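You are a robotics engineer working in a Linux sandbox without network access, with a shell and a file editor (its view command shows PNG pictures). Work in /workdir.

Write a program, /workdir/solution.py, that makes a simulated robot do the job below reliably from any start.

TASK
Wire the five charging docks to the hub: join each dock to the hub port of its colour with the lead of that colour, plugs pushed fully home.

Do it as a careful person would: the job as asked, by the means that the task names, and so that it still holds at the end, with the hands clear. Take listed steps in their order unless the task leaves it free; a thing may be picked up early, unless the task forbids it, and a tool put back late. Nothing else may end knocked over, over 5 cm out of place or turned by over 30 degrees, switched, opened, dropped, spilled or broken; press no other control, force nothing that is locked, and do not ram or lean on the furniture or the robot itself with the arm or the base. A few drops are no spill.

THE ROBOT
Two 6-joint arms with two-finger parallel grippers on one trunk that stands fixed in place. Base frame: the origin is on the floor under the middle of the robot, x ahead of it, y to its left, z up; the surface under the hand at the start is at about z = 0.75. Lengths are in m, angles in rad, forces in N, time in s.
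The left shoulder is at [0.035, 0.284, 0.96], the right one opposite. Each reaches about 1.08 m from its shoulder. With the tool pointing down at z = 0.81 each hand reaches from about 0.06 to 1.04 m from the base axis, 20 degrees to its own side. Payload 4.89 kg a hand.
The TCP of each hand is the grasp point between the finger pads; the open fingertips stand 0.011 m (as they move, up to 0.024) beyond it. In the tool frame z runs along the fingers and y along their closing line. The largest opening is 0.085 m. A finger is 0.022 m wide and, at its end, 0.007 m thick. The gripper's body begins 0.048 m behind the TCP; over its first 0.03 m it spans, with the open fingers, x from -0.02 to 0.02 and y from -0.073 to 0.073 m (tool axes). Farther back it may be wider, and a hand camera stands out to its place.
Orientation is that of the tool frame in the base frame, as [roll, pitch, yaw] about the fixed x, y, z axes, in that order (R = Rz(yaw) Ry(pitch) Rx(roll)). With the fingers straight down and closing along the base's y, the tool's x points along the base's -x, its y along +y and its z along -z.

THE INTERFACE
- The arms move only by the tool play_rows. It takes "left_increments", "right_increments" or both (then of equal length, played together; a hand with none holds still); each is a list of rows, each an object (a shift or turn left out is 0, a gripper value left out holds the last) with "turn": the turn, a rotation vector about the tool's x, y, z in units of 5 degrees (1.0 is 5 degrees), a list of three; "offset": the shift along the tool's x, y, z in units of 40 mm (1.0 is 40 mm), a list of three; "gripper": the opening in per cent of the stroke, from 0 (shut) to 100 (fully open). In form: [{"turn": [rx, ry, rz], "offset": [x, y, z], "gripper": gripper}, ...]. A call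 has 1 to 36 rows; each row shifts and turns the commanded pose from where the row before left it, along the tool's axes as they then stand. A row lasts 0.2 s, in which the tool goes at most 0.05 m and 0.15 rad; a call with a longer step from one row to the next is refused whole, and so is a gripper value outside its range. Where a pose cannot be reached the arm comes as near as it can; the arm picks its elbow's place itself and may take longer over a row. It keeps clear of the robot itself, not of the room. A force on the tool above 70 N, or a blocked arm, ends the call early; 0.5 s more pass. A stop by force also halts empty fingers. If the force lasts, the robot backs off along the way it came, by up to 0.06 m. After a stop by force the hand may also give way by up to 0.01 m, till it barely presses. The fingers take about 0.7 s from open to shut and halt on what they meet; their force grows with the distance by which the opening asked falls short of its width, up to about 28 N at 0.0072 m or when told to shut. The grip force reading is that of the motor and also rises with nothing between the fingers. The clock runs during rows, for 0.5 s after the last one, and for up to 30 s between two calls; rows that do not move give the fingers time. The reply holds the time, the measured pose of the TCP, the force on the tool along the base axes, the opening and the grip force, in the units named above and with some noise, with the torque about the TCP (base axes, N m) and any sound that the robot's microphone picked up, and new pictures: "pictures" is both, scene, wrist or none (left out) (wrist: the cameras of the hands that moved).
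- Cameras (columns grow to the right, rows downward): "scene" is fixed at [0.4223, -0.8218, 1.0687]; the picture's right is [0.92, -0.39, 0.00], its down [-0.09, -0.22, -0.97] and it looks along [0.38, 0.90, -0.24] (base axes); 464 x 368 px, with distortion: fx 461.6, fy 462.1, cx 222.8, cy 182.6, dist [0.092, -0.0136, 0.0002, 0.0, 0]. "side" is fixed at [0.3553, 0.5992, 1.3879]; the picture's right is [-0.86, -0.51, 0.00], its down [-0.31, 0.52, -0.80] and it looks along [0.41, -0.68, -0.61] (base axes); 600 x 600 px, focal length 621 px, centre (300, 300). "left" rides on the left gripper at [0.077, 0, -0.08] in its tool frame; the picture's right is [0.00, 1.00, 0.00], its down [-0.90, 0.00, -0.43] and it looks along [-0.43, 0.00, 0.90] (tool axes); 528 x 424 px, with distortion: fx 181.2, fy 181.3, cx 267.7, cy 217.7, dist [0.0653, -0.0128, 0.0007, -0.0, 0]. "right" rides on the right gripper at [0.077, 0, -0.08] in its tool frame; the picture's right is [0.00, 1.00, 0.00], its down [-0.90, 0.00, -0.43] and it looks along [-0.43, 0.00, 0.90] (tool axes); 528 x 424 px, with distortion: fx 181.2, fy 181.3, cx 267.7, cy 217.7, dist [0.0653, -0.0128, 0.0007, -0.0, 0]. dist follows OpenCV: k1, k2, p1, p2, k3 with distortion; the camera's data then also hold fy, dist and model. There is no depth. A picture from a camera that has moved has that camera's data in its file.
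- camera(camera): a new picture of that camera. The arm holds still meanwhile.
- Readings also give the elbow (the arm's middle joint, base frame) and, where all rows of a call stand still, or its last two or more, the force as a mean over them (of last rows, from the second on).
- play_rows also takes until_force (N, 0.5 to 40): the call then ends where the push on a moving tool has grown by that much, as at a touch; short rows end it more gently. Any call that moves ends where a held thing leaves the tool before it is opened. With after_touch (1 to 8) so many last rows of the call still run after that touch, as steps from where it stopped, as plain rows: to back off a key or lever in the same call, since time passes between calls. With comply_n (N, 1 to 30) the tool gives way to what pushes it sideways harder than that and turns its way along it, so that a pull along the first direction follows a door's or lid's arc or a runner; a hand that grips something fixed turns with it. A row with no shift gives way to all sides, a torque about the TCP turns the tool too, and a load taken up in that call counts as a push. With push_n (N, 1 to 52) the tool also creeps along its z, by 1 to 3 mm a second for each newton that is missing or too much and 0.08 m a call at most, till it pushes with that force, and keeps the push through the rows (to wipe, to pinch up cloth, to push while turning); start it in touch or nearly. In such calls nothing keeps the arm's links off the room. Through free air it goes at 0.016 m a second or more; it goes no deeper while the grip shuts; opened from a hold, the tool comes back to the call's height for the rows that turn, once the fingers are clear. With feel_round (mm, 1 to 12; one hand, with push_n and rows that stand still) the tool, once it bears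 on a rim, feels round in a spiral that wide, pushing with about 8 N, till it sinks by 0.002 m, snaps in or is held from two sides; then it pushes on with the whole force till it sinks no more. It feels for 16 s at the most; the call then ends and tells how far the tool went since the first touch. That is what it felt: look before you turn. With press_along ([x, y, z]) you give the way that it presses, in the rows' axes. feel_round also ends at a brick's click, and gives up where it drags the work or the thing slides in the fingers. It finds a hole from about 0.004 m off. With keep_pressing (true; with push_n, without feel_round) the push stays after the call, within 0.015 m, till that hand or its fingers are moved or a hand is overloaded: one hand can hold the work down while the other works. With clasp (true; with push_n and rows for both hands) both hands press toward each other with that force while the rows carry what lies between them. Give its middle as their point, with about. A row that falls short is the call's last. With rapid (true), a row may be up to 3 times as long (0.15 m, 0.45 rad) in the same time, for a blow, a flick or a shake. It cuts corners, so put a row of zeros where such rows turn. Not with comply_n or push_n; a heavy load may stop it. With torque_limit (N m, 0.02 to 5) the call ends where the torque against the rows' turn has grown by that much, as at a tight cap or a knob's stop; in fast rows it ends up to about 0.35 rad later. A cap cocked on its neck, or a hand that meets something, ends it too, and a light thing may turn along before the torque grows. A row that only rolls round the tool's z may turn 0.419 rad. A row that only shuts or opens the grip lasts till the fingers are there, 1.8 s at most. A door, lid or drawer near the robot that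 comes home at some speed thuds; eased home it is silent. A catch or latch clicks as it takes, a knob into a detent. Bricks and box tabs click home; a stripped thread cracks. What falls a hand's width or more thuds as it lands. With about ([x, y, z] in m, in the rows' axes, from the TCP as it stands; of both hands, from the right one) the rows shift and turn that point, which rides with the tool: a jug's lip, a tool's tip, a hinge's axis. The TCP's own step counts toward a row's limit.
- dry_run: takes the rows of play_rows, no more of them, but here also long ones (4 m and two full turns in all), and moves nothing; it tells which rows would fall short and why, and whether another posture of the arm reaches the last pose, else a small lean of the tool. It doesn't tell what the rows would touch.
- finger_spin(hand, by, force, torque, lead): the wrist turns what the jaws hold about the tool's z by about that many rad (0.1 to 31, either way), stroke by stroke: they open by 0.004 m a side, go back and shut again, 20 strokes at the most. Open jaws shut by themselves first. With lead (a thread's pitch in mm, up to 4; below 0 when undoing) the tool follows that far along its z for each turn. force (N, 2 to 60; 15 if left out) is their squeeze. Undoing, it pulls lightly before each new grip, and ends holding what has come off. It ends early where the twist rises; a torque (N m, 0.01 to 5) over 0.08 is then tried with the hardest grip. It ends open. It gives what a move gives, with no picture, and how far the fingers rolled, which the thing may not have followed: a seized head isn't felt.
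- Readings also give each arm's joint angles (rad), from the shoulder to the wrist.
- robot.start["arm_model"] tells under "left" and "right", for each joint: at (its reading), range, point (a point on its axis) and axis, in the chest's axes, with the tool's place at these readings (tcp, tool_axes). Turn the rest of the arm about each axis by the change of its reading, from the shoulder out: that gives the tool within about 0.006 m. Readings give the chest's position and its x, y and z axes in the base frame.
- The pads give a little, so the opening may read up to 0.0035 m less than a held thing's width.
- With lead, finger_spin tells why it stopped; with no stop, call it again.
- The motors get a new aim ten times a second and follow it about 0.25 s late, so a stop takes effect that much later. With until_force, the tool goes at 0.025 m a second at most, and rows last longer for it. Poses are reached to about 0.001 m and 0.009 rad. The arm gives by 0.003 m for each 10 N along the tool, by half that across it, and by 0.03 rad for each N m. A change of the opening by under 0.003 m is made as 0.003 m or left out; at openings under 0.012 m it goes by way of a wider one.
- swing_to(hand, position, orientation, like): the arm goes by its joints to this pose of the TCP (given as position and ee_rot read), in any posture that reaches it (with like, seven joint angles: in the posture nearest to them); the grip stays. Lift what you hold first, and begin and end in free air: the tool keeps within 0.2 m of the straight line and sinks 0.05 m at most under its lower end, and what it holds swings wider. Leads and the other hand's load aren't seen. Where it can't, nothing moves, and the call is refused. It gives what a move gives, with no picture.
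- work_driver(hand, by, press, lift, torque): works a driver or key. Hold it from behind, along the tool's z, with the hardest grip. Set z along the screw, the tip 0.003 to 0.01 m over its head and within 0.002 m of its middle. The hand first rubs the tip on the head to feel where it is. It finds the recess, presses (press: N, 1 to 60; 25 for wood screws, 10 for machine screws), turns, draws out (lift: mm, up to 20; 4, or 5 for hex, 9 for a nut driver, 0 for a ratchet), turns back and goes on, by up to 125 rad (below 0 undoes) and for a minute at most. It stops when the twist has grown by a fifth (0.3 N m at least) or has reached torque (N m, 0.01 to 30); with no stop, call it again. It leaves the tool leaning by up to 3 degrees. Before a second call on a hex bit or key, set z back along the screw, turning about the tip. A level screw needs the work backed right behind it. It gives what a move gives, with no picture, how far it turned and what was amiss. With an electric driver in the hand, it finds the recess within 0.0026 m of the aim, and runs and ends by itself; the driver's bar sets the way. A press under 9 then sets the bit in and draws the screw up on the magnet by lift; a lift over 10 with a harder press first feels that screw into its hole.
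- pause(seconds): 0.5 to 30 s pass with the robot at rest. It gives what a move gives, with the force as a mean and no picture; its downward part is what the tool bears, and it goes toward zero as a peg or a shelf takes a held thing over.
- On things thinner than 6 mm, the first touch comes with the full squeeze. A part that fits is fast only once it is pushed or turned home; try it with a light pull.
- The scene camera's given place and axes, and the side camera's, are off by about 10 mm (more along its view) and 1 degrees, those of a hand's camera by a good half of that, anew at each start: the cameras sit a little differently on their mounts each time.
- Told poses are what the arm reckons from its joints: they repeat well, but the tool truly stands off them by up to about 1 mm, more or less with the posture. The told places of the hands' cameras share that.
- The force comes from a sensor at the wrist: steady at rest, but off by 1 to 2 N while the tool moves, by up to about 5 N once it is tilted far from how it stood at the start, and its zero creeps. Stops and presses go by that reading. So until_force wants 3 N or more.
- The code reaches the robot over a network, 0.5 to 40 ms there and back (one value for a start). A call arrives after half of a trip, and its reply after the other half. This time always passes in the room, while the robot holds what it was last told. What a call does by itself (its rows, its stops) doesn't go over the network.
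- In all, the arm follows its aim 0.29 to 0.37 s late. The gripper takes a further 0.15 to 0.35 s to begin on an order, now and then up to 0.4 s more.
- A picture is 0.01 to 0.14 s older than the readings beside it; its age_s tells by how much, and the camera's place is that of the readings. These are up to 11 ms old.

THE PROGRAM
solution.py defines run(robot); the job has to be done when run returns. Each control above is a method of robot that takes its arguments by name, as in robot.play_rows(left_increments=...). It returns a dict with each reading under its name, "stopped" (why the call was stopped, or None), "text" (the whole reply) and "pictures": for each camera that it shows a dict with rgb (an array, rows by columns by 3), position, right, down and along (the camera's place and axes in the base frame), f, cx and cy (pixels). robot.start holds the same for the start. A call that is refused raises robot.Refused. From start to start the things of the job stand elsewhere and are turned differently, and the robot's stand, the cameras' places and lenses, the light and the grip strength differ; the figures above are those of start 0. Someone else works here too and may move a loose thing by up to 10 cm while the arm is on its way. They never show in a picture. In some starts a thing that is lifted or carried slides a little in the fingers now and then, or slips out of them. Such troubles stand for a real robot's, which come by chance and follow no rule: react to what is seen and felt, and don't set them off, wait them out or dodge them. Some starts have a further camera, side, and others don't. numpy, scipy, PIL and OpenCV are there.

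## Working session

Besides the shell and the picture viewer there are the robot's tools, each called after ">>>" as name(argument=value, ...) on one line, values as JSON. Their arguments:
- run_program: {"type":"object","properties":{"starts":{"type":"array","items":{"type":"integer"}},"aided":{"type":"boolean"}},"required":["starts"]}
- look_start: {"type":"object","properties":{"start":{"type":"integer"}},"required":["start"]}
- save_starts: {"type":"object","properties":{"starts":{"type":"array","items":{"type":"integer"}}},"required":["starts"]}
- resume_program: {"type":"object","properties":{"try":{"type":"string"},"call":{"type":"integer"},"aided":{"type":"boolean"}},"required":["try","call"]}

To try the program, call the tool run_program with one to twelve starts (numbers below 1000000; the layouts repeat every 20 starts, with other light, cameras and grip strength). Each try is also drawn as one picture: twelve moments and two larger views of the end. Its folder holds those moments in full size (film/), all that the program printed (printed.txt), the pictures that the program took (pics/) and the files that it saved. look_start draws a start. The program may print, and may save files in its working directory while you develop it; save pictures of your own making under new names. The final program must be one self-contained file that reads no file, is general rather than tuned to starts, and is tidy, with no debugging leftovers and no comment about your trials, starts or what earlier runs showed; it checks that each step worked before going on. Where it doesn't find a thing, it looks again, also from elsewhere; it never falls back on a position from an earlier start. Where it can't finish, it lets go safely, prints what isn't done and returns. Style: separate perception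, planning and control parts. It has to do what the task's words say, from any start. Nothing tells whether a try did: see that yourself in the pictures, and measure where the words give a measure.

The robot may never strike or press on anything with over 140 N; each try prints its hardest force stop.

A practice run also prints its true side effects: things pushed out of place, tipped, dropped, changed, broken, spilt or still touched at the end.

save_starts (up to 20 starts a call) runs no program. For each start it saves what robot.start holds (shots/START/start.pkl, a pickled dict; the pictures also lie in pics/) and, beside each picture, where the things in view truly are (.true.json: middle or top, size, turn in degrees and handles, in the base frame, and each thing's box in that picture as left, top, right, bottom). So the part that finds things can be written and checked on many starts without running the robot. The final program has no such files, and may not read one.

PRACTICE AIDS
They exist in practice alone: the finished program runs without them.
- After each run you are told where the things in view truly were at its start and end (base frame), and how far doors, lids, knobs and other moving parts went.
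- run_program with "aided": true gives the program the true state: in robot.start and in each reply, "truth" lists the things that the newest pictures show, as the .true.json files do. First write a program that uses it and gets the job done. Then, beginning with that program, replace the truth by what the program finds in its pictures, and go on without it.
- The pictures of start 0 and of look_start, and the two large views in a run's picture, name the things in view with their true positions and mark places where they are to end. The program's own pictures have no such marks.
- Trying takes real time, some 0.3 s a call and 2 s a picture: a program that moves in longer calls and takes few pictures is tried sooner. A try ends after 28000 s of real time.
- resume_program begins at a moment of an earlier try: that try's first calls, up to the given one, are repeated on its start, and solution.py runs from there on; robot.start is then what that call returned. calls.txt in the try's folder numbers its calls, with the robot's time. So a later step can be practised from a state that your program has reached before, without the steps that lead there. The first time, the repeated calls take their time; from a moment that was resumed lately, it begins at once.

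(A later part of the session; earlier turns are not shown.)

```bash
cd /workdir && sed -n 1,420p solution.py
```

```text
"""Wires five charging docks to a hub with the leads of their colours.

Perception: the hand cameras find the ports (which also calibrates the camera
mounts), trace the cords, fit the plugs and tell which lead lies on which.
Planning: picks the next job: to carry a plug to its port or to a place where
the other hand can take it, to unhook two leads, or to draw a lead along the
table until its plugs lie free.
Control: moves the arms, checks each step and looks again after every job.
"""
from collections import Counter
from dataclasses import dataclass, replace
from enum import Enum, auto
from itertools import combinations, permutations

import cv2
import numpy as np
from scipy import ndimage
from scipy.optimize import least_squares
from scipy.spatial import cKDTree
from scipy.spatial.transform import Rotation

HANDS = ("left", "right")
SIDE = {"left": 1.0, "right": -1.0}
HUES = {"red": (-25, 11), "orange": (11, 38), "yellow": (38, 75),
        "green": (90, 175), "blue": (195, 255)}
COLOURS = tuple(HUES)
KINDS = ("wide", "small")              # wide plugs go to the hub, small ones to the docks
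KEYS = tuple((colour, kind) for colour in COLOURS for kind in KINDS)

# The parts.  A plug's frame sits in the front face of its body, x pointing out of the tip.
BODY_LENGTH, BODY_HEIGHT, BODY_ROUNDING = 0.0257, 0.0082, 0.0015
BODY_WIDTH = {"wide": 0.0165, "small": 0.0130}
TIP_LENGTH = {"wide": 0.009, "small": 0.007}
SLEEVE_END, SLEEVE_RADII, CORD_RADIUS = 0.035, (0.0043, 0.00275), 0.0022
LEAD_LENGTH = 0.485                    # from the front of one body to that of the other
SLOT_HEIGHT, PLATE_HALF, HOUSING_HEIGHT = 0.038, 0.017, 0.062
ROUGH_TABLE_HEIGHT, TABLE_DEPTH = 0.75, 0.325      # the latter in front of the ports

# The gripper.
STROKE, FINGER_REACH, FINGER_HALF_WIDTH, FINGER_THICKNESS = 0.085, 0.0236, 0.011, 0.007
FINGERS_DOWN = np.diag([-1.0, 1.0, -1.0])


def turn(yaw=0.0, pitch=0.0, roll=0.0):
    return Rotation.from_euler("xyz", [roll, pitch, yaw]).as_matrix()


def pointing(heading):
    """Axes with x along a heading and y level."""
    return turn(np.arctan2(heading[1], heading[0]), -np.arctan2(heading[2], np.hypot(*heading[:2])))


def grid(*axes):
    """All combinations of the given values, one per row."""
    return np.stack(np.meshgrid(*axes, indexing="ij"), -1).reshape(-1, len(axes))


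class Pose:
    """A rigid frame: origin p and axes R (as columns)."""

    def __init__(self, p, R=np.eye(3)):
        self.p, self.R = np.array(p, float), np.array(R, float)

    def __matmul__(self, other):
        return Pose(self.apply(other.p), self.R @ other.R)

    def inverse(self):
        return Pose(-self.R.T @ self.p, self.R.T)

    def apply(self, points):
        return np.asarray(points) @ self.R.T + self.p

    def local(self, points):
        return (np.asarray(points) - self.p) @ self.R

    def slid(self, x=0.0, y=0.0, z=0.0):
        """Shifted along its own axes."""
        return Pose(self.apply([x, y, z]), self.R)

    def shifted(self, shift):
        return Pose(self.p + shift, self.R)

    def raised(self, height):
        return self.shifted([0.0, 0.0, height])

    @property
    def yaw(self):
        return float(np.arctan2(self.R[1, 0], self.R[0, 0]))

    @property
    def pitch(self):
        return float(-np.arcsin(np.clip(self.R[2, 0], -1, 1)))

    @property
    def roll(self):
        return float(np.arctan2(self.R[2, 1], self.R[2, 2]))


# ======================================================================================
# Perception
# ======================================================================================

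class View:
    """One picture of a hand camera: its geometry and its pixels sorted by colour."""

    def __init__(self, picture, mount, fingers_wide):
        self.fingers_wide = fingers_wide
        axes = np.column_stack([picture["right"], picture["down"], picture["along"]])
        self.told = Pose(picture["position"], Rotation.from_matrix(axes).as_matrix())
        self.focal = np.array([picture["f"], picture.get("fy", picture["f"])])
        self.centre = np.array([picture["cx"], picture["cy"]])
        self.distortion = np.array(picture.get("dist", np.zeros(5)), float)
        self.set_mount(mount)

        rgb = picture["rgb"].astype(np.float32)
        sample = rgb[::4, ::4].reshape(-1, 3)
        top = sample.max(axis=1)
        greys = sample[(top > 45) & (top < 235) & (np.ptp(sample, axis=1) < 0.35 * top)]
        if len(greys):
            rgb /= np.median(greys / greys.mean(axis=1, keepdims=True), axis=0)
        self.value, self.chroma = rgb.max(axis=2), np.ptp(rgb, axis=2)
        hue, saturation, value = cv2.split(
            cv2.cvtColor(cv2.GaussianBlur(rgb, (0, 0), 0.6), cv2.COLOR_RGB2HSV))
        self.hue = np.where(hue > 300, hue - 360, hue)
        vivid = (saturation > 0.40) & (saturation * value > 28)
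        self.labels = np.zeros(hue.shape, np.uint8)
        for number, (low, high) in enumerate(HUES.values(), 1):
            self.labels[vivid & (self.hue >= low) & (self.hue < high)] = number
        self.tint = np.clip((saturation * value / np.clip(value, 60, 110) - 0.12) / 0.22, 0, 1)
        self.glints = (saturation < 0.42) & (self.value - self.chroma > 1.2 * np.median(self.value))
        self._covers, self._ridges = {}, {}

    def set_mount(self, mount):
        """Applies the camera's offset from its told place (shift and turn, own axes)."""
        self.pose = self.told @ Pose(mount[:3], Rotation.from_rotvec(mount[3:]).as_matrix())

    def mask(self, colour):
        return self.labels == COLOURS.index(colour) + 1

    def strength(self, colour):
        """The chroma of the pixels of this hue, without the pale blue that bare metal mirrors."""
        low, high = HUES[colour]
        return self.chroma * ((self.hue >= low - 4) & (self.hue < high + 4) & ~(self.glints & (colour == "blue")))

    def cover(self, colour):
        """How much of each pixel a thing of this colour covers, from 0 to 1."""
        if colour not in self._covers:
            chroma = self.strength(colour)
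            inside = cv2.GaussianBlur(chroma * self.mask(colour), (0, 0), 0.8)
            full = np.maximum(cv2.dilate(inside, np.ones((5, 5))), 42)
            self._covers[colour] = np.clip((chroma / full - 0.2) / 0.6, 0, 1)
        return self._covers[colour]

    def ridges(self, colour):
        """Two maps: of the middles of things of this colour (hidden ones count a little), and of their bulk."""
        if colour not in self._ridges:
            low, high = HUES[colour]
            own = self.tint * ((self.hue >= low) & (self.hue < high))
            others = ((self.labels > 0) & (own == 0)).astype(np.float32)
            bulk = cv2.GaussianBlur(own, (0, 0), 3.0)
            self._ridges[colour] = cv2.GaussianBlur(0.75 * own + 0.35 * others, (0, 0), 1.1) + 0.4 * bulk, bulk
        return self._ridges[colour]

    def project(self, points):
        q = self.pose.local(points)
        depth = np.maximum(q[..., 2], 1e-3)
        x, y = q[..., 0] / depth, q[..., 1] / depth
        r2 = np.minimum(x * x + y * y, 4.5)
        k1, k2, p1, p2, k3 = self.distortion
        k = 1 + r2 * (k1 + r2 * (k2 + r2 * k3))
        return np.stack([x * k + 2 * p1 * x * y + p2 * (r2 + 2 * x * x),
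                         y * k + p1 * (r2 + 2 * y * y) + 2 * p2 * x * y], -1) * self.focal + self.centre

    def hit(self, pixel, origin, normal):
        """Where the ray through a pixel meets a plane."""
        matrix = np.array([[self.focal[0], 0, self.centre[0]], [0, self.focal[1], self.centre[1]], [0, 0, 1]])
        x, y = cv2.undistortPoints(np.array([[pixel]], float), matrix, self.distortion).ravel()
        ray = self.pose.R @ [x, y, 1.0]
        return self.pose.p + ray * ((origin - self.pose.p) @ normal) / (ray @ normal)

    def scale(self, point):
        """Pixels per metre at a point."""
        step = self.pose.R[:, 0] * 1e-3
        return 1e3 * np.linalg.norm(self.project(point + step) - self.project(point))

    def in_frame(self, pixels):
        rows, columns = self.labels.shape
        return ((pixels[..., 0] >= 1) & (pixels[..., 0] < columns - 2)
                & (pixels[..., 1] >= 1) & (pixels[..., 1] < rows - 2))

    def unhidden(self, pixels):
        """Whether pixels lie in the frame and clear of the hand's own fingers."""
        x, y = np.moveaxis((pixels - self.centre) / self.focal, -1, 0)
        between = self.fingers_wide & (np.abs(x) < 0.22) & (y < 0.65)
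        return self.in_frame(pixels) & ((y < np.clip(0.55 * np.abs(x) - 0.2, 0.12, 0.5)) | between)

    @staticmethod
    def sample(image, pixels):
        columns = np.clip(np.rint(pixels[..., 0]), 0, image.shape[1] - 1).astype(int)
        rows = np.clip(np.rint(pixels[..., 1]), 0, image.shape[0] - 1).astype(int)
        return image[rows, columns]


# ---- ports ---------------------------------------------------------------------------

@dataclass
class Sighting:
    """A port's slot in one picture."""
    view: View
    key: tuple          # colour and kind of plug that it takes
    pixel: np.ndarray


def find_slots(view):
    """Finds coloured plates with a dark slot; they are the hub's if what surrounds them is dark."""
    sightings = []
    for colour in COLOURS:
        blobs, _ = ndimage.label(view.mask(colour))
        for number, box in enumerate(ndimage.find_objects(blobs), 1):
            if any(s.start < 1 or s.stop >= n for s, n in zip(box, blobs.shape)):
                continue
            box = tuple(slice(max(s.start - 5, 0), s.stop + 5) for s in box)
            blob = blobs[box] == number
            plate = ndimage.binary_fill_holes(blob)
            if plate.sum() < 110 or blob.sum() < 0.72 * plate.sum():
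                continue
            outline = np.argwhere(plate).astype(np.int32)
            if plate.sum() < 0.88 * cv2.contourArea(cv2.convexHull(outline)):
                continue
            fading = 1 - view.chroma[box] / np.median(view.chroma[box][blob])
            spots, count = ndimage.label((fading > 0.4) & ndimage.binary_erosion(plate, iterations=2))
            if not count:
                continue
            spot = spots == 1 + np.argmax(np.bincount(spots.ravel())[1:])
            bright = np.median(view.value[box][blob])
            if spot.sum() < 5 or view.value[box][spot].min() > 0.8 * bright:
                continue
            near = ndimage.binary_dilation(spot, iterations=2) & plate
            middle = np.array(ndimage.center_of_mass(np.clip((fading - 0.15) / 0.6, 0, 1) * near))
            if np.linalg.norm(middle - outline.mean(axis=0)) > 0.14 * np.sqrt(plate.sum()):
                continue
            around = ndimage.binary_dilation(plate, iterations=3) & ~ndimage.binary_dilation(plate)
            grey = (view.value[box] - view.chroma[box])[around]
            kind = "small" if np.median(grey) > 0.5 * bright else "wide"
            sightings.append(Sighting(view, (colour, kind), middle[::-1] + [box[1].start, box[0].start]))
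    return sightings


def row_frame(points):
    """The frame of the row of ports: on the table under their line, x into the faces."""
    points = np.array(points)
    across = np.linalg.svd(points[:, :2] - points[:, :2].mean(axis=0))[2][0]
    across = across * np.sign(across[1])
    return Pose(points.mean(axis=0) - [0, 0, SLOT_HEIGHT], turn(yaw=np.arctan2(-across[0], across[1])))


def find_row(views):
    """The row's rough frame and its ports' rough places from distant views, or None."""
    level = np.array([0, 0, ROUGH_TABLE_HEIGHT + SLOT_HEIGHT])
    points = np.array([s.view.hit(s.pixel, level, np.array([0, 0, 1.0]))
                       for view in views for s in find_slots(view)]).reshape(-1, 3)
    best = points[:0]
    for a in points:
        for b in points[np.linalg.norm(points - a, axis=1) > 0.15]:
            on_line = points[np.abs(row_frame([a, b]).local(points)[:, 0]) < 0.02]
            best = max(best, on_line, key=len)
    return (row_frame(best), best) if len(best) >= 5 else None


def calibrate(sightings, row):
    """Solves for one camera's mount and the ports' places together; None if they do not agree."""
    guesses = {}
    for s in sightings:
        point = s.view.hit(s.pixel, row.p, row.R[:, 0])
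        if abs(row.local(point)[2] - SLOT_HEIGHT) < 0.035:
            guesses.setdefault(s.key, []).append((s, point))
    keys, used, start = list(guesses), [], []
    for key in keys:
        middle = sorted((point for _, point in guesses[key]), key=lambda p: p[1])[len(guesses[key]) // 2]
        used += [s for s, point in guesses[key] if np.linalg.norm(point - middle) < 0.04]
        start.append(middle)
    if len(keys) < 3 or len(used) < 14:
        return None
    views = {s.view for s in used}

    def residuals(x):
        for view in views:
            view.set_mount(x[:6])
        points = x[6:].reshape(-1, 3)
        off_line = row_frame(points).local(points)[:, [0, 2]] - [0, SLOT_HEIGHT]
        return np.concatenate([s.view.project(points[keys.index(s.key)]) - s.pixel for s in used]
                              + [off_line.ravel() * 400, x[:6] * 20])

    fit = least_squares(residuals, np.concatenate([np.zeros(6)] + start),
                        loss="soft_l1", f_scale=0.3, x_scale=0.01)
    errors = np.linalg.norm(residuals(fit.x)[:2 * len(used)].reshape(-1, 2), axis=1)
    if np.median(errors) > 0.6:
        return None
    agreeing = [s.key for s, error in zip(used, errors) if error < 1.0]
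    ports = {key: point for key, point in zip(keys, fit.x[6:].reshape(-1, 3)) if agreeing.count(key) >= 2}
    return fit.x[:6], ports


# ---- plugs ---------------------------------------------------------------------------

@dataclass
class Plug:
    colour: str
    kind: str
    pose: Pose
    width: float
    misfit: float       # root mean square difference between the model's outline and the pictures
    in_port: bool = False

    @property
    def key(self):
        return self.colour, self.kind

    @property
    def on_side(self):
        return abs(np.sin(self.pose.roll)) > 0.75

    @property
    def span(self):
        """What fingers that come from above close on."""
        return BODY_HEIGHT if self.on_side else BODY_WIDTH[self.kind]


BOX_CORNERS = grid([-1.0, 1.0], [-1.0, 1.0], [-1.0, 1.0])
GOOD_FIT, POOR_FIT = 0.21, 0.25


def body_corners(pose, width):
    """The corners of the box that, grown by the rounding, is the plug's body."""
    half = np.array([BODY_LENGTH, width, BODY_HEIGHT]) / 2 - BODY_ROUNDING
    return pose.apply(BOX_CORNERS * half - [BODY_LENGTH / 2, 0, 0])


def outside_hull(corners, pixels):
    """How far pixels lie outside the convex hull of some picture points."""
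    hull = corners[cv2.convexHull(corners.astype(np.float32), returnPoints=False)[:, 0]]
    edges = np.roll(hull, -1, axis=0) - hull
    normals = edges[:, ::-1] * [1, -1] / (np.linalg.norm(edges, axis=1, keepdims=True) + 1e-9)
    return (pixels @ normals.T - (hull * normals).sum(axis=1)).max(axis=1)


def outside_plug(view, pose, width, scale, pixels):
    """How far pixels lie outside the outline of a plug's body, sleeve and first piece of cord."""
    axis = np.outer([-BODY_LENGTH, -SLEEVE_END, -SLEEVE_END - 0.015], [1, 0, 0])
    points = view.project(np.vstack([body_corners(pose, width), pose.apply(axis)]))
    distance = outside_hull(points[:8], pixels) - BODY_ROUNDING * scale
    for a, b, (first, last) in ((points[8], points[9], SLEEVE_RADII),
                                (points[9], points[10], (CORD_RADIUS, CORD_RADIUS))):
        share = np.clip((pixels - a) @ (b - a) / ((b - a) @ (b - a) + 1e-9), 0, 1)
        off_axis = np.linalg.norm(pixels - a - share[:, None] * (b - a), axis=1)
        distance = np.minimum(distance, off_axis - (first + (last - first) * share) * scale)
    return distance


def pixels_on_plug(view, colour, pose, width, margin, usable):
    """The pixels on and around a plug that tell about its outline, with their cover."""
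    middle = pose.apply([-0.018, 0, 0])
    scale = view.scale(middle)
    span = np.arange(-int(0.032 * scale) - margin, int(0.032 * scale) + margin + 1)
    pixels = grid(span, span) + np.rint(view.project(middle))
    pixels = pixels[outside_plug(view, pose, width, scale, pixels) < margin]
    cord = view.project(pose.apply([-SLEEVE_END - 0.015, 0, 0]))
    others = ndimage.binary_dilation((view.labels > 0) & ~view.mask(colour))
    keep = (usable(view, pixels) & ~view.sample(others, pixels)
            & (np.linalg.norm(pixels - cord, axis=1) > 0.008 * scale + margin / 2))
    return view, scale, pixels[keep], view.sample(view.cover(colour), pixels[keep])


def fit_plug(views, colour, pose, width, doubt, usable=View.unhidden):
    """Fits the plug's model to pictures and returns its pose, width and misfit.

    doubt tells how far the given values may be off: x, y, z of the body's middle, roll, pitch,
    yaw (all in the plug's axes) and the width.
    """
    doubt = np.array(doubt, float)
    unit = np.minimum(doubt, [1e-3, 1e-3, 1e-3, 0.05, 0.05, 0.05, 1e-3])
    middle = pose.slid(x=-BODY_LENGTH / 2)

    def decode(x):
        change = x * unit
        moved = middle @ Pose(change[:3], Rotation.from_rotvec(change[3:6]).as_matrix())
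        return moved.slid(x=BODY_LENGTH / 2), width + change[6]

    def differences(x, patches, softness):
        trial, trial_width = decode(x)
        return np.concatenate([
            np.clip(0.5 - outside_plug(view, trial, trial_width, scale, pixels) / softness, 0, 1) - cover
            for view, scale, pixels, cover in patches])

    def residuals(x, patches, softness):
        return np.concatenate([differences(x, patches, softness), 0.6 * x * unit / doubt])

    x = np.zeros(7)
    for margin in (6, 3):
        patches = [pixels_on_plug(view, colour, *decode(x), margin, usable) for view in views]
        patches = [patch for patch in patches if len(patch[2]) > 60]
        if not patches:
            return pose, width, np.inf
        softness = max(1.6, margin * 0.55)
        x = least_squares(residuals, x, args=(patches, softness), max_nfev=12, xtol=1e-2, ftol=1e-3).x
    return *decode(x), float(np.sqrt(np.mean(differences(x, patches, softness) ** 2)))


def find_again(view, plug, guess, usable):
    """A known plug's pose in one picture, at the height and pitch of a guess; None if it is not there."""
    if plug.on_side:
        doubt = 0.01, 1e-5, 0.01, 0.05, 0.3, 1e-4, 1e-5
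    else:
        doubt = 0.01, 0.01, 1e-5, 0.05, 1e-4, 0.3, 1e-5
    rolled = guess @ Pose([0, 0, 0], turn(roll=plug.pose.roll))
    pose, _, misfit = fit_plug([view], plug.colour, rolled, BODY_WIDTH[plug.kind], doubt, usable)
    if misfit > POOR_FIT or np.linalg.norm(pose.p - guess.p) > 0.008:
        return None
    return Pose([*pose.p[:2], guess.p[2]], turn(pose.yaw, guess.pitch))
```

```bash
cd /workdir && sed -n 420,860p solution.py
```

```text
def body_ends(view, colour, pose, width):
    """The picture rows of the front and the rear edge of a plug that is held between the fingers."""
    chroma = view.strength(colour) * (view.tint > 0)
    middle = view.project(pose.apply([-BODY_LENGTH / 2, 0, 0]))
    half = view.scale(pose.apply([-BODY_LENGTH, 0, 0])) * (width / 2 - 0.0008)
    steps, ends = np.arange(0, 30, 0.1), []
    for way, columns in ((1, [-2, 0, 2]), (-1, [-half, half])):
        rows, across = np.meshgrid(middle[1] + way * steps, middle[0] + np.array(columns))
        profile = ndimage.map_coordinates(chroma, [rows, across], order=1).mean(axis=0)
        before = ndimage.maximum_filter1d(profile, 41, origin=20, mode="nearest")
        edge = np.argmax(profile < 0.5 * before)
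        ends.append(middle[1] + way * steps[edge])
    return np.array(ends)


def fit_seated_plug(views, key, port):
    """The pose of the plug that sticks in a port, or None if there is none."""
    plate = port.apply(np.insert(grid([-1, 1], [-1, 1]) * PLATE_HALF, 0, 0, axis=1))

    def off_plate(view, pixels):
        return view.unhidden(pixels) & (outside_hull(view.project(plate), pixels) > 2)

    fits = []
    for yaw in (0.0, 0.25, -0.25):
        guess = (port @ Pose([0.003, 0, 0], turn(yaw))).slid(x=-0.004)
        fits.append(fit_plug(views, key[0], guess, BODY_WIDTH[key[1]],
                             (0.005, 0.001, 0.0002, 0.01, 0.01, 0.05, 1e-5), off_plate))
        if fits[0][2] < 0.18:
            break
    pose, _, misfit = min(fits, key=lambda fit: fit[2])
    ahead, beside, _ = port.local(pose.p)
    return pose if misfit < POOR_FIT and -TIP_LENGTH[key[1]] < ahead < 0.003 and abs(beside) < 0.004 else None


# ---- leads ---------------------------------------------------------------------------

SPACING = 0.005         # of the points along a traced cord
PLUG_BULK = 0.15        # by so much a plug's body stands out in the map of bulk
EITHER_WIDTH = 0.0148   # between the widths of the two kinds of plug
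FAR_AWAY = np.full((1, 3), 9.0)


def plug_axis(pose):
    """Points from the front of a plug's body to the end of its sleeve."""
    return pose.apply(np.outer(np.arange(0, -SLEEVE_END, -SPACING), [1, 0, 0]))


def find_cord(view, colour, pose):
    """How far beside a pose, along its y, a piece of cord runs in a picture; None if there is none."""
    offsets = np.arange(-0.008, 0.0081, 0.0005)
    pixels = view.project(pose.apply(grid(np.linspace(-0.008, 0.008, 9), offsets, [0])))
    ridge = ndimage.map_coordinates(view.ridges(colour)[0], pixels.T[::-1], order=1).reshape(9, -1).mean(axis=0)
    top = ridge > 0.9 * ridge.max()
    return float(offsets[top].mean()) if ridge.max() > 0.6 and not (top[0] or top[-1]) else None


def splices(first, second):
    """The lines of a lead's length that two pieces of its cord make when joined across a gap."""
    for a in (first, first[::-1]):
        for b in (second, second[::-1]):
            gaps = np.linalg.norm(a[:, None] - b, axis=-1)
            excess = np.add.outer(np.arange(len(a)), np.arange(len(b))) * SPACING + gaps - LEAD_LENGTH
            i, j = np.unravel_index(np.argmin(gaps + 0.5 * np.abs(excess - 0.005)), gaps.shape)
            doubled = np.mean(gaps[:i + 1, :j + 1].min(axis=0) < 0.005)
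            if gaps[i, j] < 0.1 and excess[i, j] > -0.05 and doubled < 0.5:
                yield np.vstack([a[:i], np.linspace(a[i], b[j], round(gaps[i, j] / SPACING) + 1), b[:j][::-1]])


@dataclass
class Lead:
    """A lead's centre line from the front of its wide plug to the front of its small one."""
    colour: str
    points: np.ndarray
    plugs: dict         # by kind; None for an end that was not seen
    pieces: list = ()   # all that was traced of it

    def from_end(self, kind):
        return self.points if kind == "wide" else self.points[::-1]

    @property
    def anchored(self):
        """The kinds of its plugs that are in their ports."""
        return [kind for kind, plug in self.plugs.items() if plug is not None and plug.in_port]

    @property
    def whole(self):
        fitted = all(plug is not None and plug.misfit < np.inf for plug in self.plugs.values())
        length = len(self.points) * SPACING
        return None not in self.plugs.values() and length > LEAD_LENGTH - (0.06 if fitted else 0.025)


@dataclass
class Crossing:
    lower: str          # colours
    upper: str
    point: np.ndarray


class Bench:
    """The table in front of the ports as several views show it: the leads and how they cross."""

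    # The ways a cord may go on: a swing and a bend for each step, both sideways and upward.
    FAN = np.radians(grid(*[np.arange(-2, 3) * angle for angle in (8, 7, 6, 6)]))

    def __init__(self, views, row, ports, seated):
        self.views, self.row, self.ports = views, row, ports
        self.occupied = seated | {key for key, port in ports.items()
                                  if self._support(key[0], plug_axis(port)[3:]).min() > 0.5}
        leads = (self._find_lead(colour) for colour in COLOURS)
        self.leads = {lead.colour: lead for lead in leads if lead is not None}
        self.crossings = [crossing for a, b in combinations(self.leads.values(), 2)
                          for crossing in self._cross(a, b)]

    def _support(self, colour, points, layer=0):
        """How well the views agree that there is something of this colour at these points."""
        total, weight = np.zeros((2, *points.shape[:-1]))
        probes = points.reshape(-1, 3)[::23]
        for view in self.views:
            if view.unhidden(view.project(probes)).any():
                pixels = view.project(points)
                visible = view.unhidden(pixels)
                total += visible * np.log1p(ndimage.map_coordinates(
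                    view.ridges(colour)[layer], [pixels[..., 1], pixels[..., 0]], order=1, mode="nearest") / 0.15)
                weight += visible
        x, _, z = np.moveaxis(self.row.local(points), -1, 0)
        likely = (np.abs(z + 0.005) < 0.02) | ((x > -0.07) & (np.abs(z - SLOT_HEIGHT) < 0.008))
        trust = np.where(weight > 1, 1.0, 0.9 * likely)         # one view alone tells no height
        return 0.15 * np.expm1(total / np.maximum(weight, 1)) * trust

    def _follow(self, colour, points, heading):
        """Carries a traced line on, looking 3 cm ahead at each step, until the cord ends."""
        points, ahead = list(points), np.arange(6)
        yaws, rises = (self.FAN[:, [i]] + self.FAN[:, [i + 2]] * ahead for i in (0, 1))
        fan = np.stack([np.cos(yaws) * np.cos(rises), np.sin(yaws) * np.cos(rises), np.sin(rises)], -1)
        stiffness = self.FAN ** 2 @ [0.2, 0.3, 0.4, 0.6]
        for _ in range(round(LEAD_LENGTH / SPACING) + 4):
            steps = fan @ pointing(heading).T
            arcs = points[-1] + SPACING * np.cumsum(steps, axis=1)
            support = self._support(colour, arcs)
            height = np.abs(arcs[..., 2] - self.row.p[2] - CORD_RADIUS).mean(axis=1)
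            best = np.argmax(np.average(support, axis=1, weights=9 - ahead) - stiffness - 0.6 * height)
            if np.sort(support[best])[-2] < 0.42 or self.row.local(arcs[best, 0])[0] > 0.004:
                break
            points.append(arcs[best, 0])
            heading = steps[best, :2].sum(axis=0)
            if len(points) > 14 and np.dot(heading, points[-5] - points[-9]) < 0:
                break                       # sharper than a cord bends: the line has turned round in a plug
            if len(points) > 4 and points[-1][2] - points[-4][2] > 0.011:
                return np.array(points[:-3])    # the line has left the cord along the cameras' rays
        return np.array(points)

    def _seeds(self, colour):
        """Points with headings at which the views agree on a straight piece of cord, best first."""
        for height, slopes in ((0.003, [0]), (0.012, [-10, 0, 10]), (0.024, [-10, 0, 10])):
            headings = np.array([turn(*angles)[:, 0] for angles in np.radians(grid(np.arange(0, 180, 6), slopes))])
            lines = np.arange(-0.03, 0.031, 0.0075)[:, None] * headings[:, None]
            cells = self.row.apply(grid(np.arange(-0.32, -0.04, 0.002), np.arange(-0.6, 0.6, 0.002), [height]))
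            cells = cells[np.argsort(-self._support(colour, cells))[:1500:5]]
            scores = self._support(colour, cells[:, None, None] + lines).min(axis=-1)
            while scores.max() > 0.5:
                cell, way = np.unravel_index(scores.argmax(), scores.shape)
                yield cells[cell], headings[way]
                scores[np.linalg.norm(cells - cells[cell], axis=1) < 0.08] = 0

    def _traces(self, colour):
        """Pieces of a lead, traced from its ports and then from seeds that lie on no earlier piece."""
        pieces = [FAR_AWAY]
        for kind in KINDS:
            port = self.ports[colour, kind]
            if (colour, kind) in self.occupied:
                pieces.append(self._follow(colour, plug_axis(port), -port.R[:, 0]))
                yield pieces[-1]
        for point, heading in self._seeds(colour):
            if len(pieces) < 7 and np.linalg.norm(np.vstack(pieces) - point, axis=1).min() > 0.012:
                pieces.append(self._follow(colour, self._follow(colour, [point], heading)[::-1], -heading))
                yield pieces[-1]

    def _trim(self, colour, points):
        """Cuts a traced line down to the lead; tells how bulky its two ends are, as plugs should be."""
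        bulk = self._support(colour, points, layer=1)
        bulk = ndimage.uniform_filter1d(bulk - np.median(bulk), 5, mode="constant")
        full, count = round(LEAD_LENGTH / SPACING), len(points)
        if count >= full - 3:
            spans = [(first, first + length) for length in range(full - 3, full + 3)
                     for first in range(count - length + 1)]
            first, last = max(spans, key=lambda span: bulk[span[0] + 2] + bulk[span[1] - 3])
        else:
            reach = min(20, count // 3)
            first = max(np.argmax(bulk[:reach + 1]) - 2, 0) if bulk[:reach + 1].max() > PLUG_BULK else 0
            last = count - max(np.argmax(bulk[:-reach - 2:-1]) - 2, 0) * (bulk[-reach - 1:].max() > PLUG_BULK)
        return points[first:last], bulk[[min(first + 2, count - 1), max(last - 3, 0)]]

    def _fit(self, colour, pose):
        """Fits a plug in the nearest views, lying flat or else on its side."""
        views = [view for view in self.views if view.unhidden(view.project(pose.p))]
        views = sorted(views, key=lambda view: np.linalg.norm(view.pose.p - pose.p))[:4]
        doubt = 0.02, 0.02, 0.004, 0.25, 0.2, 0.5, 0.002
        fits = [fit_plug(views, colour, pose, EITHER_WIDTH, doubt)]
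        if fits[0][2] > 0.13 or fits[0][1] < 0.012:
            upright = pose.raised(0.003) @ Pose([0, 0, 0], turn(roll=np.pi / 2))
            fits.append(fit_plug(views, colour, upright, EITHER_WIDTH, doubt))
        fitted, width, misfit = min(fits, key=lambda fit: fit[2])
        if misfit > GOOD_FIT or not 0.0115 < width < 0.0185:
            return Plug(colour, None, pose, EITHER_WIDTH, np.inf)
        return Plug(colour, None, fitted, width, misfit)

    def _plug_at(self, colour, points, likely):
        """The plug at the start of a line, or None; its kind is still open unless it is in a port."""
        for kind in KINDS:
            port = self.ports[colour, kind]
            near = 0.03 if (colour, kind) in self.occupied else 0.017
            if np.linalg.norm(points[:7] - port.slid(x=-0.018).p, axis=1).min() < near:
                return Plug(colour, kind, port, BODY_WIDTH[kind], 0.0, in_port=True)
        if not likely:
            return None
        heading = points[3] - points[9]
        pose = Pose(points[5], turn(np.arctan2(heading[1], heading[0]))).slid(x=BODY_LENGTH)
        pose.p[2] = max(points[2:6, 2].mean(), self.row.p[2] + BODY_HEIGHT / 2)
        return self._fit(colour, pose)

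    def _lead_along(self, colour, line):
        """The lead that a traced line stands for, and how flawed it is."""
        points, bulks = self._trim(colour, line)
        missing = max(LEAD_LENGTH - 0.02 - len(points) * SPACING, 0)
        plugs = [self._plug_at(colour, end, bulk > PLUG_BULK or not missing)
                 for end, bulk in zip((points, points[::-1]), bulks)]
        if all(plug is not None and plug.misfit < np.inf for plug in plugs):
            if np.linalg.norm(plugs[0].pose.p - plugs[1].pose.p) < 0.005:
                plugs[1] = None
        wideness = [0.0 if plug is None else (plug.width - EITHER_WIDTH) * (1 + 10 * plug.in_port) for plug in plugs]
        if wideness[0] < wideness[1]:
            points, plugs = points[::-1], plugs[::-1]
        lead = Lead(colour, points, {kind: plug and replace(plug, kind=kind) for plug, kind in zip(plugs, KINDS)})
        unfit = sum(plug is None or plug.misfit > GOOD_FIT for plug in plugs)
        astray = sum((colour, kind) in self.occupied and kind not in lead.anchored for kind in KINDS)
        return lead, missing + 0.08 * (unfit + astray) + 0.3 * np.maximum(PLUG_BULK - bulks, 0).sum() * bool(unfit)

    def _find_lead(self, colour):
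        pieces, best, least = [], None, np.inf
        for piece in self._traces(colour):
            lines = [piece] + [line for other in pieces for line in splices(other, piece)]
            pieces.append(piece)
            for rank, line in enumerate(line for line in lines if len(line) > 20):
                lead, flaw = self._lead_along(colour, line)
                if flaw + 0.005 * rank < least:
                    best, least = lead, flaw + 0.005 * rank
            if least < 0.02:
                break
        return best and replace(best, pieces=pieces)

    def _hidden_by(self, points, colour):
        """In how many pixels the views show another colour along a piece of a cord."""
        fine = ndimage.zoom(points, (5, 1), order=1)
        pixels = [view.project(fine) for view in self.views]
        return sum(np.sum(view.unhidden(p) & view.sample(view.mask(colour), p)) for view, p in zip(self.views, pixels))

    def _cross(self, a, b):
        """The places where two leads lie on each other; the one that is hidden there is the lower."""
        gaps = np.linalg.norm(a.points[:, None, :2] - b.points[None, :, :2], axis=-1)
        patches, _ = ndimage.label(gaps < 0.0045, np.ones((3, 3)))
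        for rows, columns in ndimage.find_objects(patches):
            on_a, on_b = (lead.points[max(span.start - 3, 0):span.stop + 3] for lead, span in ((a, rows), (b, columns)))
            rise = a.points[rows, 2].mean() - b.points[columns, 2].mean()
            hidden = self._hidden_by(on_a, b.colour), self._hidden_by(on_b, a.colour)
            a_on_top = rise / 0.012 + (hidden[1] - hidden[0]) / (sum(hidden) + 2) > 0
            yield Crossing(*((b.colour, a.colour) if a_on_top else (a.colour, b.colour)), a.points[rows].mean(axis=0))

# ======================================================================================
# Planning
# ======================================================================================

TILTS = np.radians([0, 5, 10, 15])     # leaning the fingers forward adds reach
GRIP_BACK = 0.015                      # the pads' middle lies this far behind the body's front
TABLE_GAP = 0.0007                     # between the fingertips and the table
CARRY_HEIGHT = 0.064                   # of a carried plug above the table
STAGE_BACK = 0.075                     # from the ports, where a held plug is looked at
PINCH_OPENING = 0.014                  # of the fingers as they come down around a cord
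PLUG_ROOM = 0.034                      # wanted between the middle of a grip and other leads
STIFFNESS = 3.2                        # of a lead's bends, against its friction on the table
FRICTIONS = (0.55, 1.0, 1.8)           # a draw should work with any of these factors on that friction
NODES, STEP = 25, 0.015                # of the model of a lead that is drawn
MAX_YAW = 2.5                          # of the hand


def tool_at(pose, tilt):
    """The tool's pose for gripping a plug, the fingertips flush with its underside."""
    axes = turn(pitch=-tilt) @ FINGERS_DOWN
    fingertips = [-GRIP_BACK, 0, TABLE_GAP - BODY_HEIGHT / 2 + FINGER_HALF_WIDTH * np.sin(tilt)]
    return pose @ Pose(fingertips - axes[:, 2] * FINGER_REACH, axes)


def tool_on_cord(pose):
    """The tool's pose for pinching a cord that runs along a pose's x."""
    return pose @ Pose([0, 0, FINGER_REACH + TABLE_GAP - CORD_RADIUS], FINGERS_DOWN)


def as_gripped(pose, table):
    """A plug's pose once the pads have squared it: flat on the table unless it clearly is not.

    A cord readily lifts a plug's rear, but hardly its tip, so the latter takes more to be believed.
    """
    pitch = 0.0 if -0.25 < pose.pitch < 0.04 else pose.pitch
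    grip = pose.apply([-GRIP_BACK, 0, 0])
    if not pitch and grip[2] - table - BODY_HEIGHT / 2 < 0.0035:
        grip[2] = table + BODY_HEIGHT / 2
    return Pose(grip, turn(pose.yaw, pitch)).slid(x=GRIP_BACK)


def tool_in_row(row, x, y, z, yaw=0.0, tilt=0.0, roll=0.0):
    return row @ Pose([x, y, z], turn(roll=roll) @ turn(yaw, -tilt) @ FINGERS_DOWN)


def calibration_poses(row, first, last):
    """Close looks at the ports between two places along the row, with the hand turned every way."""
    looks = ((0.0, 0.060, 0.085, 0.0, 0.35, 0.0), (0.1, 0.060, 0.090, 0.6, 0.10, 0.0),
             (0.15, 0.045, 0.075, 0.0, 0.0, 0.0), (0.2, 0.050, 0.080, 0.0, 0.55, 0.0),
             (0.3, 0.060, 0.090, -0.6, 0.10, 0.0), (0.4, 0.060, 0.100, 0.0, -0.25, 0.0),
             (0.5, 0.060, 0.095, 0.0, 0.20, 0.4), (0.6, 0.060, 0.095, 0.0, 0.20, -0.4),
             (0.7, 0.045, 0.075, 0.0, 0.0, 0.0), (0.8, 0.060, 0.090, 0.6, 0.30, 0.0),
             (0.9, 0.060, 0.090, -0.6, 0.30, 0.0), (1.0, 0.045, 0.075, 0.0, 0.0, 0.0),
             (1.0, 0.050, 0.080, 0.0, 0.55, 0.0))
    return [tool_in_row(row, -back, first + share * (last - first), height, *angles)
            for share, back, height, *angles in looks]


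def survey_poses(row, variant):
    """Pairs of places from which both hands together see the table in front of the ports."""
    dx, dy = ((0.0, 0.0), (-0.04, 0.06), (0.01, -0.06))[variant % 3]
    looks = ((0.07, -0.41, -0.10, 0.09), (0.21, -0.28, -0.14, 0.21), (0.35, -0.13, -0.065, 0.0),
             (0.31, -0.15, -0.23, 0.0), (0.20, -0.28, -0.33, 0.0), (0.05, -0.42, -0.25, 0.0))
    return [{"left": tool_in_row(row, x + dx, left + dy, 0.16, tilt=tilt),
             "right": tool_in_row(row, x + dx, right + dy, 0.16, tilt=tilt)}
            for left, right, x, tilt in looks]


class Reach:
    """What one arm can reach without stretching its elbow straight or meeting the other arm."""

    ACROSS = 0.24       # how far a hand may go to the other side

    def __init__(self, start, hand):
        model = start["arm_model"][hand]
        points, axes = np.array(model["point"]), np.array(model["axis"])
        self.side = SIDE[hand]
        self.shoulder = np.array([*points[0, :2], points[1, 2]]) + start["chest position"]
        self.length = (np.linalg.norm(np.cross(points[3] - points[1], axes[1]))
                       + np.linalg.norm(np.cross(points[4] - points[3], axes[3])))
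        self.sideways = abs((points[5] - points[0]) @ axes[1])
        self.wrist = abs((points[6] - points[5]) @ axes[5])
        self.tool = abs((model["tcp"] - points[5]) @ axes[6])

    def covers(self, tool, margin=0.018):
        wrist = tool.p - tool.R[:, 2] * self.tool - self.shoulder
        heading = np.arctan2(wrist[1], wrist[0]) + self.side * np.arcsin(
            min(1.0, self.sideways / np.hypot(*wrist[:2])))
        outward, across = turn(heading).T[:2]
        link = np.cross(tool.R[:, 2], across)
        wrist = wrist - link / np.linalg.norm(link) * self.wrist
        return np.hypot(wrist @ outward, wrist[2]) < self.length - margin and self.side * tool.p[1] > -self.ACROSS

    def nearest(self, tool):
        """The pose itself, or one drawn toward the arm's foot until it is in reach."""
        inward = (self.shoulder - tool.p) * [1, 1, 0]
        while not self.covers(tool):
            tool = tool.shifted(0.005 * inward / np.linalg.norm(inward))
        return tool


def outline(lead):
    """Points that, grown by a cord's radius, cover a lead with its plugs."""
    body = grid(np.arange(-0.024, 0.007, 0.005), [-0.0055, 0, 0.0055], [0])
    plugs = [plug.pose.apply(body) for plug in lead.plugs.values() if plug is not None]
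    return np.vstack([lead.points, *plugs, *(() if lead.whole else lead.pieces)])


def crossing_counts(start, ends, line):
    """How often the straight ways from one point to several others cross a line, seen from above."""
    start, ends, line = (points[..., :2] @ [1, 1j] for points in (start, ends, line))
    local = (line - start) / (ends - start)[:, None]
    return np.sum((local.imag[:, 1:] * local.imag[:, :-1] < 0) & (np.abs(local.real[:, 1:] - 0.5) < 0.5), axis=1)


def finger_room(grip, opening, obstacles):
    """How far fingers that come down around a level pose stay from some points of leads."""
    local = grip.local(obstacles)
    beyond = np.abs(local[:, :2]) - [FINGER_HALF_WIDTH, opening / 2 + FINGER_THICKNESS]
    return np.min(beyond.max(axis=1) - CORD_RADIUS - 0.15 * np.maximum(local[:, 2], 0), initial=1.0)


def trailed(nodes, drag, pinched, steps, count):
    """How a springy line that rubs on the table follows when one of its links is led on.

    pinched and steps hold one case each, drag a row of the nodes' friction for each case.
    Yields the shapes after each of count steps.
    """
    nodes, steps = nodes @ [1, 1j], (steps @ [1, 1j])[:, None]
    links = np.diff(nodes)
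    numbers, unit = np.arange(len(links)), np.eye(len(links))
    between = 1.0 * (numbers < np.arange(len(nodes))[:, None]) - (numbers < pinched[:, None, None])
    bends = np.diff(unit, axis=0)
    springs = STIFFNESS * (bends.T @ bends + 2 * unit * unit[pinched, None])
    angles, moves = np.zeros((len(pinched), len(links))), steps
    for done in range(1, count + 1):
        levers = between * (1j * links * np.exp(1j * angles))[:, None]
        for _ in range(3):
            rubbing = (levers.conj() * (drag / (np.abs(moves) + 0.001))[..., None]).transpose(0, 2, 1)
            change = np.linalg.solve(springs + (rubbing @ levers).real,
                                     -springs @ angles[..., None] - (rubbing.sum(axis=2) * steps).real[..., None])
            moves = steps + (levers @ change)[..., 0]
        angles = angles + change[..., 0]
        shapes = nodes[pinched, None] + done * steps + (between @ (links * np.exp(1j * angles))[..., None])[..., 0]
        yield np.stack([shapes.real, shapes.imag], -1)


class Outcome(Enum):
    """What came of a job."""
    DRAWN = auto()
    LAID = auto()       # a plug was moved to another spot
    MISSED = auto()     # a plug could not be gripped
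    FAILED = auto()     # a gripped plug did not get where it should
    PUSHED = auto()     # a plug went into its port


@dataclass
class Carry:
    """Take a plug by its body, and plug it in or lay it down again."""
    plug: Plug
    hand: str
    tilt: float
    opening: float
    to_port: bool
    cost: float
    spot: Pose = None       # where to lay it down, also if plugging in fails

    @property
    def colour(self):
        return self.plug.colour
```

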